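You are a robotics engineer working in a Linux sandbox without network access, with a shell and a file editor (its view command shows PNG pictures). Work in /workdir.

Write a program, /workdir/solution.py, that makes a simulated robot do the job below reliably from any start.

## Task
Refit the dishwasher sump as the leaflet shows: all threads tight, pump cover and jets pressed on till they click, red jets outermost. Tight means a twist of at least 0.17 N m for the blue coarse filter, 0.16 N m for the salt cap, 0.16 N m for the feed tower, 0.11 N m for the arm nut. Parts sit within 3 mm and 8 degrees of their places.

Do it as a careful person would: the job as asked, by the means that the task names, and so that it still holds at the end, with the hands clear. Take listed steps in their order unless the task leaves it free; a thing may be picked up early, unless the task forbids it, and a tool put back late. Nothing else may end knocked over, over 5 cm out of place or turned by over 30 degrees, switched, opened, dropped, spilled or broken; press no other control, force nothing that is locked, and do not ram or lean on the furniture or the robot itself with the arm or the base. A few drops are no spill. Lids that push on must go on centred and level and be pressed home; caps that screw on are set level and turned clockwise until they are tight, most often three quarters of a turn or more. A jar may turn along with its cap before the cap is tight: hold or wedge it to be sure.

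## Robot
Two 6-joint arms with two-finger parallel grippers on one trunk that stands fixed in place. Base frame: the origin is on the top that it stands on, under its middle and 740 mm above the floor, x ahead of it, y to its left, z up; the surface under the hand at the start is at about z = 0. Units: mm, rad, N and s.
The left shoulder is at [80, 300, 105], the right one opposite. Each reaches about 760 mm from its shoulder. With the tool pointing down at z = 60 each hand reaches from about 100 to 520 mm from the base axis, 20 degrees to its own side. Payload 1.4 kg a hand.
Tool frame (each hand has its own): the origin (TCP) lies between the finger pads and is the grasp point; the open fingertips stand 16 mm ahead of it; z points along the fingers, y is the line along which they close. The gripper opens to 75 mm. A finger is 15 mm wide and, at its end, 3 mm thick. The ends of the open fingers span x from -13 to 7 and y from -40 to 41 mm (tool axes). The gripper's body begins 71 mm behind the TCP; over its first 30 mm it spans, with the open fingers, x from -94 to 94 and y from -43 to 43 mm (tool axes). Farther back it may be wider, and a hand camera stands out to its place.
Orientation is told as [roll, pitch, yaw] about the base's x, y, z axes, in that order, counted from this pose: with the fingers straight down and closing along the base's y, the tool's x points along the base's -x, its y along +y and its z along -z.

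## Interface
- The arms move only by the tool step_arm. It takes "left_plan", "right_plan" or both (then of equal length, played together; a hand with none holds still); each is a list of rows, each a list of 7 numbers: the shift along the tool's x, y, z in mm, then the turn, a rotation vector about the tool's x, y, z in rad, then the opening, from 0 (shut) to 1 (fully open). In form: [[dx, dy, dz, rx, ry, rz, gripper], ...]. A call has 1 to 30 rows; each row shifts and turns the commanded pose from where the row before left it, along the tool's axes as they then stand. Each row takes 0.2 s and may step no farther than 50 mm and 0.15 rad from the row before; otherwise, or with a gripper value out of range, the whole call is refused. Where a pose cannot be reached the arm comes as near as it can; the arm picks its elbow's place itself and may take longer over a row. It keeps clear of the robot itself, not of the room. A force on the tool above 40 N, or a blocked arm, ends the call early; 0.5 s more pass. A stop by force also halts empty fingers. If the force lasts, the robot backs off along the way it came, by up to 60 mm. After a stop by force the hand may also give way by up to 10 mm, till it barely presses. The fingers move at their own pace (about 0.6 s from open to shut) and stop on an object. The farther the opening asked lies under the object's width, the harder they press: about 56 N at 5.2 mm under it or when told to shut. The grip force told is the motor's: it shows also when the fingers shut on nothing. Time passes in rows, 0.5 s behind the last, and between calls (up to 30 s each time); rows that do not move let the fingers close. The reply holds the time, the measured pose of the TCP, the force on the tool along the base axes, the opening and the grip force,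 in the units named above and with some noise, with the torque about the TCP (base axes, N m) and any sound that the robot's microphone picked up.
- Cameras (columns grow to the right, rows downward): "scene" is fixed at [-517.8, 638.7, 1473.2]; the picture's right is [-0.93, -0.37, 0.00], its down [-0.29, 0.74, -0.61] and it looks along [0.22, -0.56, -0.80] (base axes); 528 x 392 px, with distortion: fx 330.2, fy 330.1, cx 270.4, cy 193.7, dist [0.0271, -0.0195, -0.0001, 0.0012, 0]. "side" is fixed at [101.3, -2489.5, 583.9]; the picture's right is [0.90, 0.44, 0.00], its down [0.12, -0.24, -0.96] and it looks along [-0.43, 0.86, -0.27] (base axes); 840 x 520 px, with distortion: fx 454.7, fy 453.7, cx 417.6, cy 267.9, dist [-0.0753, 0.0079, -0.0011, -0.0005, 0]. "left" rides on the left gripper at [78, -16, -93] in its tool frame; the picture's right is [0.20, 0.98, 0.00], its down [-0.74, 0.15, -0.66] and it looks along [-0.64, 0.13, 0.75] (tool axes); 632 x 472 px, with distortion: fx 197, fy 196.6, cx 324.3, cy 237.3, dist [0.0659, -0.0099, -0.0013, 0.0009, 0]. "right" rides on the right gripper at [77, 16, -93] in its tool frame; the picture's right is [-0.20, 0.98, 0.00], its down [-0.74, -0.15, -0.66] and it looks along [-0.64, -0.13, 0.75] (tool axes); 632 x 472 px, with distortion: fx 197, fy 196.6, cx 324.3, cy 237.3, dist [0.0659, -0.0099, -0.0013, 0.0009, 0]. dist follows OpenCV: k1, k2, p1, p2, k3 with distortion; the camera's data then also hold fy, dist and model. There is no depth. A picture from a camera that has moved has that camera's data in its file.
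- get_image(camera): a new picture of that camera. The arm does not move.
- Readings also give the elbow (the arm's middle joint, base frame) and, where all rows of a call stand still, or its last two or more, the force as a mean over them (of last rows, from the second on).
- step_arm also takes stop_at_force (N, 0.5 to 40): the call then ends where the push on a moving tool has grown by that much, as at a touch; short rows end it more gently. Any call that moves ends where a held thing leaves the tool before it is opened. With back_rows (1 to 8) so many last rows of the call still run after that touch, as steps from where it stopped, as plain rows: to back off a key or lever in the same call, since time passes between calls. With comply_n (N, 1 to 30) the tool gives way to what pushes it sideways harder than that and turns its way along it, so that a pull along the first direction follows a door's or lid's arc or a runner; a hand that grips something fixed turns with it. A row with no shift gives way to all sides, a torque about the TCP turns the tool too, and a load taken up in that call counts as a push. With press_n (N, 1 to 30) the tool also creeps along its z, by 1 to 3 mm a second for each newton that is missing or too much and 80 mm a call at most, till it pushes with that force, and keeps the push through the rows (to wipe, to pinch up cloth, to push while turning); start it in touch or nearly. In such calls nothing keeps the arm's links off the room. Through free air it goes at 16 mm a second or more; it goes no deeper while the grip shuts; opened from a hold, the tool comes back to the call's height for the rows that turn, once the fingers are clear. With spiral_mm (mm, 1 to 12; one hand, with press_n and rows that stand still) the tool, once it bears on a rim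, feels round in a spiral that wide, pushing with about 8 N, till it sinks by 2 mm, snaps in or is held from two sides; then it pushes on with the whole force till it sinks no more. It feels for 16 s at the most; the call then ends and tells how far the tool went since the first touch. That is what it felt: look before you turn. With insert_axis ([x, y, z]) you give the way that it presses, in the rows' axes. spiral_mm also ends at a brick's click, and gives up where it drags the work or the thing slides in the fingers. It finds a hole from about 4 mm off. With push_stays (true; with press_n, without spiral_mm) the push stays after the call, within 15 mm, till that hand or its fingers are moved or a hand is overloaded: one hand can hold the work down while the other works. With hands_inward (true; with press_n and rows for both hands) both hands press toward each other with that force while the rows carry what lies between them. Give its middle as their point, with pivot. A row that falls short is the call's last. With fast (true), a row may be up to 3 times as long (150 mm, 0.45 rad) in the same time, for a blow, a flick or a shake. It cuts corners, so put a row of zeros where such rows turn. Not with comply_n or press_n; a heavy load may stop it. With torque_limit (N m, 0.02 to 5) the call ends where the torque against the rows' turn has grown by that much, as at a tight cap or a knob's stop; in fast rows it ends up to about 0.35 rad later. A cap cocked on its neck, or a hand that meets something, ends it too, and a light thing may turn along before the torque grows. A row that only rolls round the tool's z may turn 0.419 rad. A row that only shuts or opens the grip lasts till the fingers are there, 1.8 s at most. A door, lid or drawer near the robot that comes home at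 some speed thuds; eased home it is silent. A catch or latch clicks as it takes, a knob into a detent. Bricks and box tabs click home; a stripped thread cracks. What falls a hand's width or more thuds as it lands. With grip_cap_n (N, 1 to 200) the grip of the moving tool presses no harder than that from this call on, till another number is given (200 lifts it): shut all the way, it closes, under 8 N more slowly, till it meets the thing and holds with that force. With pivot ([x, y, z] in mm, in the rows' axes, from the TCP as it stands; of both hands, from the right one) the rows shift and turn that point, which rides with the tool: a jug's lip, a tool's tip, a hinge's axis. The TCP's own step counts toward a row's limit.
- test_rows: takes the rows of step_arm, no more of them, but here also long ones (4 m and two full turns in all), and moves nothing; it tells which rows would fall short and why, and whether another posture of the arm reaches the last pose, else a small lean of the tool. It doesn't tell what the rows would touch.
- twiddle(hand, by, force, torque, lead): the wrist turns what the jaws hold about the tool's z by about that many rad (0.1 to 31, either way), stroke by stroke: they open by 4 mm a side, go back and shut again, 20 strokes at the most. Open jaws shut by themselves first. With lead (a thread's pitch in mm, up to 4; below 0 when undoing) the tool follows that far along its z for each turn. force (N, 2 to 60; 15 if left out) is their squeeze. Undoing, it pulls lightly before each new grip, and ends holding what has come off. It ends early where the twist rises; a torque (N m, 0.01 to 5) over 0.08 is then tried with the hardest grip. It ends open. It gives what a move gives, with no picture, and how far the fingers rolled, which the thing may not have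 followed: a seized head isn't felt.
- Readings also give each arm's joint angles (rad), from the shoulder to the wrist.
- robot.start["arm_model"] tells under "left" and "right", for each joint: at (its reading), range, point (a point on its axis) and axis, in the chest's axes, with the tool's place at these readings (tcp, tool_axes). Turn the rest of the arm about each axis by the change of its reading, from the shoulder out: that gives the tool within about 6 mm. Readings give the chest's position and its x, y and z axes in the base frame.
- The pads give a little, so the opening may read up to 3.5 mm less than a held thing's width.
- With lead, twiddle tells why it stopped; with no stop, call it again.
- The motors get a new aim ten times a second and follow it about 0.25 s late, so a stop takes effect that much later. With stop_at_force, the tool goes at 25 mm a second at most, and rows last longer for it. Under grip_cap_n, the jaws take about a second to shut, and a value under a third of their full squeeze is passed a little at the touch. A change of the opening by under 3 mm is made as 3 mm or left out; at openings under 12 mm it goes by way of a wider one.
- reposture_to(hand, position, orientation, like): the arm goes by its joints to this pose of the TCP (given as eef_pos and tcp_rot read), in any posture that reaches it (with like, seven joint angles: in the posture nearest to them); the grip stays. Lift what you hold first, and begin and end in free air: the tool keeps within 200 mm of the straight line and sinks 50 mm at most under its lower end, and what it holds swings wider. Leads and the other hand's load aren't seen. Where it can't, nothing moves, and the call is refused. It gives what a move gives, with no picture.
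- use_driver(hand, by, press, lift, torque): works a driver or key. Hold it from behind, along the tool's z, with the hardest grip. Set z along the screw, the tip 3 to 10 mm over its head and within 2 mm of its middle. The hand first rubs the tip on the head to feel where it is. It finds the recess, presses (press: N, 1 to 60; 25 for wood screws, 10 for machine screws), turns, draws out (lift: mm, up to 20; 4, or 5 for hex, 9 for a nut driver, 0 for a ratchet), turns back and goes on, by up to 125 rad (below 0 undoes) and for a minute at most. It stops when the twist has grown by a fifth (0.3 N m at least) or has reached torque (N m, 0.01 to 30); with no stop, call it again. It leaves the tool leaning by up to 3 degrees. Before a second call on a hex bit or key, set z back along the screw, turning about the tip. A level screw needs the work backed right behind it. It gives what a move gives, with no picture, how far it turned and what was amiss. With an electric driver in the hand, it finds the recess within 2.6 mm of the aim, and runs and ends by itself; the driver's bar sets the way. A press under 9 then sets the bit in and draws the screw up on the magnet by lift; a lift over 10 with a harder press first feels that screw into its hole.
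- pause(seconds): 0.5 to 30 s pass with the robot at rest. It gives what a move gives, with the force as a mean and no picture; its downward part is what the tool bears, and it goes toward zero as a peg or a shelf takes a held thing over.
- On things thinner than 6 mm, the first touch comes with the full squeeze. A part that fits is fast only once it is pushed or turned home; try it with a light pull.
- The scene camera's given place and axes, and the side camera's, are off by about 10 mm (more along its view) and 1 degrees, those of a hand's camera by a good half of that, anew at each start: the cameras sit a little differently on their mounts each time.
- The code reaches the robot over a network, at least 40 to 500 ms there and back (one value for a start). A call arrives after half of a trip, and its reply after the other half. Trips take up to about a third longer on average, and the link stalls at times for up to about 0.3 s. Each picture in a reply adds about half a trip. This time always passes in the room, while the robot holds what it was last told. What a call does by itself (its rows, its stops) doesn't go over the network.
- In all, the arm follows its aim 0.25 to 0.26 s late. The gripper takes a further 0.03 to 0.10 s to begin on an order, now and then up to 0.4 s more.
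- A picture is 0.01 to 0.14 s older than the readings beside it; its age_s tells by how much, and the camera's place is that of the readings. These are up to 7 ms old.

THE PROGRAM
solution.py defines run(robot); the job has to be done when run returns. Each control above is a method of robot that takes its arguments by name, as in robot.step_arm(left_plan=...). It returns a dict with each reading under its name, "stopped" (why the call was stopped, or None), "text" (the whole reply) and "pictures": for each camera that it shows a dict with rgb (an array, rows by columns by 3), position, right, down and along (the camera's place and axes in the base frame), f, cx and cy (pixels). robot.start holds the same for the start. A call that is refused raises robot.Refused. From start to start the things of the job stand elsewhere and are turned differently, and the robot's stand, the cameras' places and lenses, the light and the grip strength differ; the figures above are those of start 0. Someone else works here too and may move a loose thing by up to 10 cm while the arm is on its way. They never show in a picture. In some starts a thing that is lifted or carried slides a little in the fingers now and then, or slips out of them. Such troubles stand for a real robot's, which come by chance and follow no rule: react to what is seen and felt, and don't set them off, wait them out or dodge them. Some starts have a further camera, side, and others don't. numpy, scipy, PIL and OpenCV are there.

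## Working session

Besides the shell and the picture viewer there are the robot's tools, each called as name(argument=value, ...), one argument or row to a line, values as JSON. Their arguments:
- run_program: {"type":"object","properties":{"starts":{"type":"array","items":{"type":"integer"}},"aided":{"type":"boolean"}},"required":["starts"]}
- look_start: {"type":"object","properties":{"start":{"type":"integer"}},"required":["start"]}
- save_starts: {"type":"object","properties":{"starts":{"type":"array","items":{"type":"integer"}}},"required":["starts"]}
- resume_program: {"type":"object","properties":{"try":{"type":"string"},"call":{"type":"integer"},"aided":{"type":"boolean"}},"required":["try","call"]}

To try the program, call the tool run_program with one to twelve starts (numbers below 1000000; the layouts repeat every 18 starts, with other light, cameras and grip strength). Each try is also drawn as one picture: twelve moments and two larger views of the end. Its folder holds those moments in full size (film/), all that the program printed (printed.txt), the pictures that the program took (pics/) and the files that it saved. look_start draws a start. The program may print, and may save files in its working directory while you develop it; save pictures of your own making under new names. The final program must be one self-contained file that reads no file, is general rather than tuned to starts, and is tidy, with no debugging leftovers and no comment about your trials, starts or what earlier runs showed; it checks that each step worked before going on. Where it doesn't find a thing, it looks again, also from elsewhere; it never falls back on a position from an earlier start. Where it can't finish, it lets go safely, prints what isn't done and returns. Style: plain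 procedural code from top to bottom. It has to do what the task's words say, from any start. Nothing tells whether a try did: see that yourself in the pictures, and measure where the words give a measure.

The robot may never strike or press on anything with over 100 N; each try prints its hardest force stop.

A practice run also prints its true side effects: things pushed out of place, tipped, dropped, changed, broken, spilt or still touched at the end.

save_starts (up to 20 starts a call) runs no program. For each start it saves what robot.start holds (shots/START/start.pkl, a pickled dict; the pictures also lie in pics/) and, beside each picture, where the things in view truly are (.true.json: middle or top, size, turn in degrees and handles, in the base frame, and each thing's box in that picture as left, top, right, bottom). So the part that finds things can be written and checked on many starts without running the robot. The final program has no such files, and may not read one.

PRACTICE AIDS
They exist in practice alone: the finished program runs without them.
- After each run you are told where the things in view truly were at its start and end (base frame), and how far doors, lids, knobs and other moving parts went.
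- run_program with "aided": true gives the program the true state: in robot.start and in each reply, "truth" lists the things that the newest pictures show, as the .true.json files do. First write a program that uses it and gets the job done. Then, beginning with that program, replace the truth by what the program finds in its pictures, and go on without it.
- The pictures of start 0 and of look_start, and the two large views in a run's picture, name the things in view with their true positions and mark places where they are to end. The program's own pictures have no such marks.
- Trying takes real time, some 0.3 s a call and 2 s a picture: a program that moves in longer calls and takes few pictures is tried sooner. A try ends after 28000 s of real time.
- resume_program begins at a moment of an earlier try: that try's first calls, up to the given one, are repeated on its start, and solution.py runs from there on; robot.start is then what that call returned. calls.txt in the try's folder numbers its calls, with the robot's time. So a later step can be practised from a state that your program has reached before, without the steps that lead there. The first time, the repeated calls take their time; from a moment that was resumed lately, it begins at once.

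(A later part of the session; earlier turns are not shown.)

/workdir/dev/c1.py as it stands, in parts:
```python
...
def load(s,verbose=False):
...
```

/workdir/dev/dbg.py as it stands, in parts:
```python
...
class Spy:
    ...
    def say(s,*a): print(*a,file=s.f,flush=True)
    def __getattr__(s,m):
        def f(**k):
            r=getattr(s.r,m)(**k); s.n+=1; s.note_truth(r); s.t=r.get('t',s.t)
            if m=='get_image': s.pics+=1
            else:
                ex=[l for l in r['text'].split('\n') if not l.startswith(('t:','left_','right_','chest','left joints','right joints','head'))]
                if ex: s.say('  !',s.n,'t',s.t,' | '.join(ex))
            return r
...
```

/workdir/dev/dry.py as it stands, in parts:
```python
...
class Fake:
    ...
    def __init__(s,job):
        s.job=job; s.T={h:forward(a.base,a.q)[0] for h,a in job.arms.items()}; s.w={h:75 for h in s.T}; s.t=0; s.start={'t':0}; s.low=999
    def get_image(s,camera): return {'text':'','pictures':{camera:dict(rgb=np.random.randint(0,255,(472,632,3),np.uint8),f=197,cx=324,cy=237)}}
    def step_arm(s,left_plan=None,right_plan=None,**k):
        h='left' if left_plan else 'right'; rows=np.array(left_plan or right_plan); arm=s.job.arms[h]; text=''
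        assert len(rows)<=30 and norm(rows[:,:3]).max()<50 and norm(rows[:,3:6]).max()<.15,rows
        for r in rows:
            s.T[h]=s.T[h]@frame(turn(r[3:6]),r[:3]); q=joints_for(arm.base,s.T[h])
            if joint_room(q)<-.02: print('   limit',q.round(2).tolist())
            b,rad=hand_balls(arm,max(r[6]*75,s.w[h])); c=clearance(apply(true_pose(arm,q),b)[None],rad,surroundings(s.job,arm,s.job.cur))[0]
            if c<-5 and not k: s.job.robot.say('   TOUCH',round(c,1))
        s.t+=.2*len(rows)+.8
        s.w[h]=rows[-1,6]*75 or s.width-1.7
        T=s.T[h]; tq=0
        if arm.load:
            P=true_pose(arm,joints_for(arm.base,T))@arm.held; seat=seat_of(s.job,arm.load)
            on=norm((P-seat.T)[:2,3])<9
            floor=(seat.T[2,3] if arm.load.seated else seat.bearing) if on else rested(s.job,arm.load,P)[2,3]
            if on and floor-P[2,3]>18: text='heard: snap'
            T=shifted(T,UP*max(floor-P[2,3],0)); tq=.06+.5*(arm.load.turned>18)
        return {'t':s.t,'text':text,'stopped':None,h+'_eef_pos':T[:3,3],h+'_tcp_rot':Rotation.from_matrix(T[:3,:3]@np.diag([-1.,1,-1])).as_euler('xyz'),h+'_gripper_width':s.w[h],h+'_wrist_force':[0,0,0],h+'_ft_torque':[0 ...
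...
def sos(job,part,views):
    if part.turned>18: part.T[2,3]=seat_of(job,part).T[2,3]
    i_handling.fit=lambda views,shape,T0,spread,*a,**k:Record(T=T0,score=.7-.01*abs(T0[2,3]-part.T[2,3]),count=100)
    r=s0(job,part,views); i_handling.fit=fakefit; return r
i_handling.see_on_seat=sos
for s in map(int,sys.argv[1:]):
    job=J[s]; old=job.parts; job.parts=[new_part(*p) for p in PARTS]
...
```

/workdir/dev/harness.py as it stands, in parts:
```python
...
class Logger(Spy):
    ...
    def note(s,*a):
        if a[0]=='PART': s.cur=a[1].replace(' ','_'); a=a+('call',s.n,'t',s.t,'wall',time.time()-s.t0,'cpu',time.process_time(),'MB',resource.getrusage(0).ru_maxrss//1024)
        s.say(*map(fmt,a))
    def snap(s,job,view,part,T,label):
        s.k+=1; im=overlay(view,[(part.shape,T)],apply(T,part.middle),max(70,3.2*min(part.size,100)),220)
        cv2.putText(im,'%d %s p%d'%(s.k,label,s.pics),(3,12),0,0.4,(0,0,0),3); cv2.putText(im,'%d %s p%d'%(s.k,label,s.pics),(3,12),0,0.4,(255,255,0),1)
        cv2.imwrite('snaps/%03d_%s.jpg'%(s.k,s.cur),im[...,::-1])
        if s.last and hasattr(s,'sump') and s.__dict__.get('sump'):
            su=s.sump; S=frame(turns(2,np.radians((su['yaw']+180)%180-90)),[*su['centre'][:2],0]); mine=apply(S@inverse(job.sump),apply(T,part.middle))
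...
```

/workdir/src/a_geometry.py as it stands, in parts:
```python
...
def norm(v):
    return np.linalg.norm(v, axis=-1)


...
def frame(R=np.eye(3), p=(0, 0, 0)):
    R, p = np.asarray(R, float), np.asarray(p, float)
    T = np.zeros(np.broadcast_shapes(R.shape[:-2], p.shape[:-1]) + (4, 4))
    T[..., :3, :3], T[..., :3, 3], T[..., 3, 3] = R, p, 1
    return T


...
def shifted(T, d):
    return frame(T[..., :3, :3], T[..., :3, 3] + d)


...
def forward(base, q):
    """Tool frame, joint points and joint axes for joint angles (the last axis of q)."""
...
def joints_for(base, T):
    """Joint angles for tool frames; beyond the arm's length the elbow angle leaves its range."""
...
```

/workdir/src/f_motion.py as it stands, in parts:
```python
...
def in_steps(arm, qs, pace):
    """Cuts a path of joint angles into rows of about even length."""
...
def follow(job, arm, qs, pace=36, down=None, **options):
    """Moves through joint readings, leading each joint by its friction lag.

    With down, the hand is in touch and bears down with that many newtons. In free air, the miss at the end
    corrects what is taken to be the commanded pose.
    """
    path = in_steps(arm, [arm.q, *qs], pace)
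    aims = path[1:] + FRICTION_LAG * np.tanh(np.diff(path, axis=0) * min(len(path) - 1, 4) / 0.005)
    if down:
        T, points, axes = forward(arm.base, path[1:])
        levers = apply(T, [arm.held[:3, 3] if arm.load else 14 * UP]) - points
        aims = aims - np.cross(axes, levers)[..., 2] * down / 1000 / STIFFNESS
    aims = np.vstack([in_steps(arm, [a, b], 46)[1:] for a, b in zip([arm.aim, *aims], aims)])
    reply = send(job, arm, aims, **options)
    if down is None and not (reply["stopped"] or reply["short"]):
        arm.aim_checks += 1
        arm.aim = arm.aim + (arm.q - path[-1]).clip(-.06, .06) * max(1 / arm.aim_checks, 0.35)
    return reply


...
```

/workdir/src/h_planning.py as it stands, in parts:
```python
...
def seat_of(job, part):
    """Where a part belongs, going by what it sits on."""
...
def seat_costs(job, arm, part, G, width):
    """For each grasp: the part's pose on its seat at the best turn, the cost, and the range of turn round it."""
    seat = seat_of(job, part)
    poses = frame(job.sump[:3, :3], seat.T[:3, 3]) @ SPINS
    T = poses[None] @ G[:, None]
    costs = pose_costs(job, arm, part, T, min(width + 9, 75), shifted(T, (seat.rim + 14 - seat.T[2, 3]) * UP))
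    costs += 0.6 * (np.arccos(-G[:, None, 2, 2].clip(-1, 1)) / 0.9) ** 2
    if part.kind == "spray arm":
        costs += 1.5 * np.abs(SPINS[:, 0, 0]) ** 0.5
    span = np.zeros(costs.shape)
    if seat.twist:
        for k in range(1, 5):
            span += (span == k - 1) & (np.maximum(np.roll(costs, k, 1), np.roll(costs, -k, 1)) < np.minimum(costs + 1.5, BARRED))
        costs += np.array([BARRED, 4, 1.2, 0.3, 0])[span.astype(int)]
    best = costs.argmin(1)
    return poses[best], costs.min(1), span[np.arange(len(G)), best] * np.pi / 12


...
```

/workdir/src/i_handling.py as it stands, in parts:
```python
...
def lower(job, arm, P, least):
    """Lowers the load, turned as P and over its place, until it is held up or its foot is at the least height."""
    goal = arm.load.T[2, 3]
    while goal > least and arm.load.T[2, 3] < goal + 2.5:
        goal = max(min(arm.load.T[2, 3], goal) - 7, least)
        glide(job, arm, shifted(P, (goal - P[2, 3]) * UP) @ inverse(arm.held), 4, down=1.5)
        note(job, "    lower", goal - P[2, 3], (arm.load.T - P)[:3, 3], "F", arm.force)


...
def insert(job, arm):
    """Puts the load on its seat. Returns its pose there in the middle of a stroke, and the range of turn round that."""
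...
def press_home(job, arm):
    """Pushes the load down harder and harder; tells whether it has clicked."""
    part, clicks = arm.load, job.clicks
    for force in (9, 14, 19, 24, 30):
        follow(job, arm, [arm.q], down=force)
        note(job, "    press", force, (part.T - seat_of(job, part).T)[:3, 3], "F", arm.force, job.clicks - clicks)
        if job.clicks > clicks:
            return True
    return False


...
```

```bash
cd /workdir/dev; python - <<'E'
s=open('dry.py').read()
s=s.replace("s.low=999","s.q={h:a.q for h,a in job.arms.items()}")
s=s.replace("q=joints_for(arm.base,s.T[h])\n","q=joints_for(arm.base,s.T[h]); s.q[h]=s.q[h].clip(q-FRICTION_LAG,q+FRICTION_LAG)\n")
s=s.replace("T=s.T[h]; tq=0","T=forward(arm.base,s.q[h])[0]; tq=0")
open('dry.py','w').write(s)
E
python dry.py 4; grep -c . /tmp/dry/log.txt; grep -v "sump\|lower\|stroke\|again\|load" /tmp/dry/log.txt | head -70 | cut -c1-170
```

```text
   limit [0.79, 0.87, 0.8, 1.56, -0.03, -0.06]
   limit [0.79, 0.89, 0.72, 1.62, -0.03, -0.06]
   limit [0.79, 0.92, 0.62, 1.69, -0.03, -0.06]
   limit [0.74, 0.83, 0.73, 1.56, -0.03, -0.06]
   limit [-0.78, 0.78, 0.87, 1.57, 0.0, -0.0]
pump cover: it does not sit on its seat
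   limit [-0.78, 0.8, 0.79, 1.63, 0.0, -0.0]
   limit [-0.78, 0.83, 0.69, 1.7, 0.0, -0.0]
   limit [-0.78, 0.87, 0.57, 1.78, 0.0, -0.0]
   limit [-0.78, 0.84, 0.6, 1.67, 0.0, -0.0]
   limit [-0.78, 0.83, 0.62, 1.58, 0.0, -0.0]
   limit [-0.78, 0.78, 0.88, 1.56, 0.0, -0.0]
pump cover: it does not sit on its seat
   limit [-0.78, 0.79, 0.81, 1.62, 0.0, -0.0]
   limit [-0.78, 0.82, 0.71, 1.69, 0.0, -0.0]
   limit [-0.78, 0.86, 0.6, 1.77, 0.0, -0.0]
   limit [-0.78, 0.82, 0.63, 1.65, 0.0, -0.0]
   limit [-0.78, 0.78, 0.88, 1.56, 0.0, 0.0]
pump cover: it does not sit on its seat
   limit [-0.78, 0.79, 0.81, 1.62, 0.0, 0.0]
   limit [-0.78, 0.82, 0.71, 1.69, 0.0, 0.0]
   limit [-0.78, 0.86, 0.6, 1.77, 0.0, 0.0]
   limit [-0.78, 0.82, 0.63, 1.65, 0.0, -0.0]
   limit [-0.78, 0.78, 0.88, 1.56, 0.0, -0.0]
pump cover: it does not sit on its seat
   limit [-0.78, 0.79, 0.81, 1.62, 0.0, -0.0]
   limit [-0.78, 0.82, 0.71, 1.69, 0.0, -0.0]
   limit [-0.78, 0.86, 0.6, 1.77, 0.0, 0.0]
   limit [-0.78, 0.82, 0.63, 1.65, 0.0, -0.0]
   limit [-0.78, 0.78, 0.88, 1.56, 0.0, -0.0]
pump cover: it does not sit on its seat
   limit [-0.78, 0.79, 0.81, 1.62, 0.0, -0.0]
   limit [-0.78, 0.82, 0.71, 1.69, 0.0, -0.0]
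   limit [-0.78, 0.86, 0.6, 1.77, 0.0, 0.0]
   limit [-0.78, 0.82, 0.63, 1.65, 0.0, -0.0]
   limit [-0.78, 0.78, 0.88, 1.56, 0.0, -0.0]
pump cover: it does not sit on its seat
   limit [-0.78, 0.79, 0.81, 1.62, 0.0, -0.0]
   limit [-0.78, 0.82, 0.71, 1.69, 0.0, -0.0]
   limit [-0.78, 0.86, 0.6, 1.77, 0.0, 0.0]
   limit [-0.78, 0.82, 0.63, 1.65, 0.0, -0.0]
   limit [-0.78, 0.78, 0.88, 1.56, 0.0, -0.0]
pump cover: it does not sit on its seat
   limit [-0.78, 0.79, 0.81, 1.62, 0.0, -0.0]
   limit [-0.78, 0.82, 0.71, 1.69, 0.0, -0.0]
   limit [-0.78, 0.86, 0.6, 1.77, 0.0, 0.0]
   limit [-0.78, 0.82, 0.63, 1.65, 0.0, -0.0]
   limit [-0.78, 0.78, 0.88, 1.56, 0.0, -0.0]
pump cover: it does not sit on its seat
   limit [-0.78, 0.79, 0.81, 1.62, 0.0, -0.0]
   limit [-0.78, 0.82, 0.71, 1.69, 0.0, -0.0]
   limit [-0.78, 0.86, 0.6, 1.77, 0.0, 0.0]
   limit [-0.78, 0.82, 0.63, 1.65, 0.0, -0.0]
   limit [-0.78, 0.78, 0.88, 1.56, 0.0, -0.0]
pump cover: it does not sit on its seat
   limit [-0.78, 0.79, 0.81, 1.62, 0.0, -0.0]
   limit [-0.78, 0.82, 0.71, 1.69, 0.0, -0.0]
   limit [-0.78, 0.86, 0.6, 1.77, 0.0, 0.0]
   limit [-0.78, 0.82, 0.63, 1.65, 0.0, -0.0]
   limit [-0.78, 0.78, 0.88, 1.56, 0.0, -0.0]
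pump cover: it does not sit on its seat
   limit [-0.78, 0.79, 0.81, 1.62, 0.0, -0.0]
   limit [-0.78, 0.82, 0.71, 1.69, 0.0, -0.0]
   limit [-0.78, 0.86, 0.6, 1.77, 0.0, 0.0]
   limit [-0.78, 0.82, 0.63, 1.65, 0.0, -0.0]
   limit [-0.78, 0.78, 0.88, 1.56, 0.0, -0.0]
pump cover: it does not sit on its seat
   limit [-0.78, 0.79, 0.81, 1.62, 0.0, -0.0]
   limit [-0.78, 0.82, 0.71, 1.69, 0.0, -0.0]
   limit [-0.78, 0.86, 0.6, 1.77, 0.0, 0.0]
   limit [-0.78, 0.82, 0.63, 1.65, 0.0, -0.0]
   limit [-0.78, 0.78, 0.88, 1.56, 0.0, -0.0]
pump cover: it does not sit on its seat
   limit [-0.78, 0.79, 0.81, 1.62, 0.0, -0.0]
   limit [-0.78, 0.82, 0.71, 1.69, 0.0, -0.0]
   limit [-0.78, 0.86, 0.6, 1.77, 0.0, 0.0]
   limit [-0.78, 0.82, 0.63, 1.65, 0.0, -0.0]
   limit [-0.78, 0.78, 0.88, 1.56, 0.0, -0.0]
pump cover: it does not sit on its seat
   limit [-0.78, 0.79, 0.81, 1.62, 0.0, -0.0]
   limit [-0.78, 0.82, 0.71, 1.69, 0.0, -0.0]
   limit [-0.78, 0.86, 0.6, 1.77, 0.0, 0.0]
UNF the pump cover could not be fitted
4 calls 465 pics 121 t 500 cpu 58 touch 88
861
PART flat sieve call 0 t 0 wall 0.00 cpu 0.58 MB 82
  ! 1 t 2.6 
  ! 3 t 4.0 
  inspect [436.6 297.5 18.8] left ((0.70 [436.6 297.5 18.8] 0.00))
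  plan left 2.51 lean 5.00 59.60 joints (-0.01 0.54 1.50 1.04 -0.00 -0.02) False
  ! 5 t 5.4 
  ! 7 t 7.0 
  ! 9 t 8.2 
  grip left miss [0.1 0.2 -0.0] width 57.90 59.60 F [0.0 0.0 0.0]
  ! 10 t 9.6 
  ! 12 t 11.6 
  ! 14 t 12.6 
  hover [0.1 0.2 19.2] 0.13 rim 14.80 bearing 0.00
  ! 15 t 13.8 
  ! 16 t 15.0 
   TOUCH -8.0
  ! 17 t 16.2 
  ! 18 t 17.2 
  ! 19 t 18.4 
  ! 20 t 19.799999999999997 
  on seat snug [0.0 0.0 0.0] 0.70 free [0.0 0.0 0.0] 0.00 0.70 100
PART salt strainer call 21 t 19.80 wall 2.28 cpu 3.89 MB 170
  ! 22 t 22.4 
  ! 24 t 24.4 
  inspect [378.6 -124.5 23.3] left ((0.70 [378.6 -124.5 23.3] 0.00))
  plan right 2.80 lean 20.00 36.40 joints (0.48 0.24 1.88 0.72 -0.05 -0.04) False
  ! 26 t 30.2 
  ! 27 t 33.8 
  ! 29 t 35.4 
  ! 31 t 36.6 
  grip right miss [-0.0 0.6 0.0] width 34.70 36.40 F [0.0 0.0 0.0]
  ! 32 t 38.0 
  ! 34 t 39.6 
  ! 36 t 40.6 
  hover [0.0 -0.4 15.5] 0.13 rim 13.00 bearing 0.00
  ! 37 t 41.800000000000004 
  ! 38 t 43.00000000000001 
  ! 39 t 44.20000000000001 
  ! 40 t 45.20000000000001 
  ! 41 t 46.40000000000001 
  ! 42 t 47.80000000000001 
  on seat snug [0.0 0.0 0.0] 0.70 free [-4.8 -3.8 -0.0] 1.25 0.70 100
PART impeller call 43 t 47.80 wall 5.05 cpu 7.83 MB 170
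  ! 44 t 49.60000000000001 
  ! 46 t 51.60000000000001 
  inspect [241.6 -104.5 24.4] right ((0.70 [241.6 -104.5 24.4] 0.00))
  plan right 2.55 lean 15.00 14 joints (0.78 -0.05 2.19 0.78 -0.03 0.00) False
  ! 48 t 53.00000000000001 
  ! 50 t 54.60000000000001 
  ! 52 t 55.80000000000001 
  grip right miss [-0.1 -0.1 -0.1] width 12.30 14 F [0.0 0.0 0.0]
  ! 53 t 57.20000000000001 
  ! 55 t 59.20000000000001 
  ! 57 t 60.20000000000001 
  hover [0.3 -0.5 20.4] 0.09 rim 17.70 bearing 0.00
  ! 58 t 61.40000000000001 
  ! 59 t 62.600000000000016 
   TOUCH -5.3
   TOUCH -5.2
  ! 60 t 63.80000000000002 
  ! 61 t 64.80000000000001 
  ! 62 t 66.00000000000001 
  ! 63 t 67.40000000000002 
  on seat snug [0.0 0.0 0.0] 0.70 free [-2.8 -3.9 -0.0] 1.09 0.70 100
PART fine filter call 64 t 67.40 wall 7.46 cpu 11.63 MB 170
  ! 65 t 71.80000000000003 
  ! 66 t 73.60000000000002 
  ! 68 t 75.80000000000003 
  inspect [357.6 473.5 31.9] left ((0.70 [357.6 473.5 31.9] 0.00))
  plan left 2.52 lean 10.00 46.20 joints (0.51 0.31 1.75 0.93 -0.01 -0.01) False
```

```bash
cd /workdir; python - <<'E'
def sub(f,a,b):
    s=open('/workdir/'+f).read(); assert a in s,(f,a); open('/workdir/'+f,'w').write(s.replace(a,b,1))
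sub('src/f_motion.py','path = in_steps(arm, [arm.q, *qs], pace)','path = in_steps(arm, [arm.q, *np.clip(qs, JOINT_LOW + 0.02, JOINT_HIGH - 0.02)], pace)')
sub('src/h_planning.py','shifted(T, (seat.rim + 14 - seat.T[2, 3]) * UP))','shifted(T, max(seat.rim + 12 - seat.T[2, 3], 35) * UP))')
sub('dev/dbg.py',"if not l.startswith((","if l and not l.startswith((")
sub('dev/dry.py',"if on and floor-P[2,3]>18: text='heard: snap'","if on and floor-P[2,3]>12: text='heard: snap'; arm.load.turned=20; floor=seat.T[2,3]")
sub('dev/dry.py',"if part.turned>18: part.T[2,3]=seat_of(job,part).T[2,3]","part.T=frame(part.T[:3,:3],(*seat_of(job,part).T[:2,3],seat_of(job,part).T[2,3] if part.turned>18 else seat_of(job,part).bearing))")
sub('dev/dry.py',"if c<-5 and not k:","if c<-5 and s.T[h][2,3]>0 and not (arm.load and norm(rows[:,:3]).max()<12):")
E
cd dev; python dry.py 4 | tail; grep -B3 "TOUCH" /tmp/dry/log.txt | cut -c1-150 | head -50
```

```text
UNF the pump cover could not be fitted
4 calls 284 pics 61 t 306 cpu 22 touch 42
    lower 13.33 [-1.4 -1.3 11.6] F [0.0 0.0 0.0]
    lower 4.55 [-1.3 -1.3 5.2] F [0.0 0.0 0.0]
    lower 1.20 [-1.4 -1.4 5.2] F [0.0 0.0 0.0]
   TOUCH -9.4
    press 9 [-7.1 -7.5 2.0] F [0.0 0.0 0.0] 0
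   TOUCH -10.6
--
    press 19 [-22.6 -26.2 5.9] F [0.0 0.0 0.0] 0
    press 24 [-18.7 -23.8 6.9] F [0.0 0.0 0.0] 0
    press 30 [-7.8 -14.3 7.3] F [0.0 0.0 0.0] 0
   TOUCH -9.1
--
    sump 0 100 0.70 [0.0 0.0 0.0]
  again [0.0 0.0 0.0] 0.70 100 1
  grip left miss [0.2 -0.6 0.3] width 49.70 51.40 F [0.0 0.0 0.0]
   TOUCH -8.7
    press 9 [-6.7 7.5 1.5] F [0.0 0.0 0.0] 0
   TOUCH -9.4
--
    press 19 [-26.9 27.4 6.1] F [0.0 0.0 0.0] 0
    press 24 [-25.3 25.8 7.2] F [0.0 0.0 0.0] 0
    press 30 [-16.2 16.9 7.6] F [0.0 0.0 0.0] 0
   TOUCH -12.0
--
    sump 0 100 0.70 [0.0 0.0 0.0]
  again [0.0 0.0 0.0] 0.70 100 1
  grip left miss [0.1 -0.4 0.2] width 49.70 51.40 F [0.0 0.0 0.0]
   TOUCH -9.0
    press 9 [-6.8 7.4 1.5] F [0.0 0.0 0.0] 0
   TOUCH -9.6
--
    press 19 [-27.1 27.5 6.1] F [0.0 0.0 0.0] 0
    press 24 [-25.5 25.8 7.2] F [0.0 0.0 0.0] 0
    press 30 [-16.5 16.9 7.6] F [0.0 0.0 0.0] 0
   TOUCH -11.8
--
    sump 0 100 0.70 [0.0 0.0 0.0]
  again [0.0 0.0 0.0] 0.70 100 1
  grip left miss [0.1 -0.4 0.1] width 49.70 51.40 F [0.0 0.0 0.0]
   TOUCH -9.1
    press 9 [-6.9 7.4 1.5] F [0.0 0.0 0.0] 0
   TOUCH -9.7
--
    press 19 [-27.2 27.4 6.1] F [0.0 0.0 0.0] 0
    press 24 [-25.6 25.8 7.2] F [0.0 0.0 0.0] 0
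    press 30 [-16.6 16.9 7.6] F [0.0 0.0 0.0] 0
   TOUCH -11.7
--
    sump 0 100 0.70 [0.0 0.0 0.0]
  again [0.0 0.0 0.0] 0.70 100 1
```

```bash
cd /workdir; python - <<'E'
def sub(f,a,b):
    s=open('/workdir/'+f).read(); assert a in s,(f,a); open('/workdir/'+f,'w').write(s.replace(a,b,1))
sub('src/i_handling.py','''    part, clicks = arm.load, job.clicks
    for force in (9, 14, 19, 24, 30):
        follow(job, arm, [arm.q], down=force)''','''    part, clicks, q = arm.load, job.clicks, arm.q
    for force in (9, 14, 19, 24, 30):
        follow(job, arm, [q], down=force)''')
sub('dev/dry.py',"for s in map(int","def ph(job,arm): arm.load.turned=20; return True\ni_handling.press_home=ph\nfor s in map(int")
E
cd dev; python dry.py 4 7| tail; grep -B3 "TOUCH" /tmp/dry/log.txt | cut -c1-150 | head -50
```

```text
4 calls 606 pics 151 t 935 cpu 73 touch 11
7 calls 606 pics 137 t 987 cpu 73 touch 178
    stroke 720.00 [-60.0 -60.4] tz 0.06 F [0.0 0.0 0.0] [-4.3 -7.2 -4.2] False
    stroke 840.00 [-60.0 -60.4] tz 0.06 F [0.0 0.0 0.0] [-4.3 -7.3 -3.2] False
    stroke 960.00 [-60.0 -60.4] tz 0.06 F [0.0 0.0 0.0] [-4.3 -7.3 -2.2] False
   TOUCH -5.0
   TOUCH -5.1
   TOUCH -5.2
   TOUCH -5.2
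   TOUCH -5.3
   TOUCH -5.3
   TOUCH -5.3
    stroke 1080.00 [-60.0 -60.4] tz 0.06 F [0.0 0.0 0.0] [-4.3 -7.4 -1.2] False
   TOUCH -5.2
   TOUCH -5.7
   TOUCH -5.9
   TOUCH -6.0
   TOUCH -6.1
   TOUCH -6.2
   TOUCH -6.3
   TOUCH -6.3
   TOUCH -6.3
   TOUCH -6.3
--
    lower 10.43 [-2.2 1.4 8.6] F [0.0 0.0 0.0]
    lower 4.60 [-2.3 1.5 8.6] F [0.0 0.0 0.0]
    stroke 120.00 [-60.0 -59.6] tz 0.06 F [0.0 0.0 0.0] [-6.3 7.4 -15.0] False
   TOUCH -5.4
   TOUCH -5.4
--
    sump 0 100 0.70 [0.0 0.0 0.0]
  again [0.0 0.0 0.0] 0.70 100 1
  grip left miss [0.4 -0.7 -0.5] width 28.90 30.60 F [0.0 0.0 0.0]
   TOUCH -5.0
   TOUCH -6.0
   TOUCH -5.5
   TOUCH -5.1
    stroke 240.00 [-60.0 -59.6] tz 0.06 F [0.0 0.0 0.0] [-6.4 7.2 -15.0] False
   TOUCH -5.4
   TOUCH -5.8
   TOUCH -5.3
   TOUCH -5.8
   TOUCH -5.6
   TOUCH -5.4
   TOUCH -5.0
   TOUCH -6.0
   TOUCH -6.5
   TOUCH -6.0
   TOUCH -5.5
    stroke 360.00 [-60.0 -59.6] tz 0.06 F [0.0 0.0 0.0] [-6.6 7.5 -15.2] False
   TOUCH -5.4
   TOUCH -6.0
```

```bash
cd /workdir; sed -i 's/@ inverse(arm.held), 4, down=1.5)/@ inverse(arm.held), 4, down=0)/' src/i_handling.py
python - <<'E'
s=open('/workdir/dev/harness.py').read()
s=s.replace("        s.say(*map(fmt,a))\n","        s.say(*map(fmt,a))\n        if a[0]=='SETBACK':\n            s.sb=s.__dict__.get('sb',0)+1\n            if s.sb>12: raise RuntimeError('too many setbacks')\n        if time.time()-s.t0>3600 and a[1:2]!=('end',): raise RuntimeError('too long')\n")
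open('/workdir/dev/harness.py','w').write(s)
E
cat > solution.py <<'E'
import os; os.environ['OPENBLAS_NUM_THREADS']='1'; os.environ['OMP_NUM_THREADS']='1'
import sys; sys.path.insert(0,'/workdir/dev')
from harness import run
E
```

```text
(no output)
```

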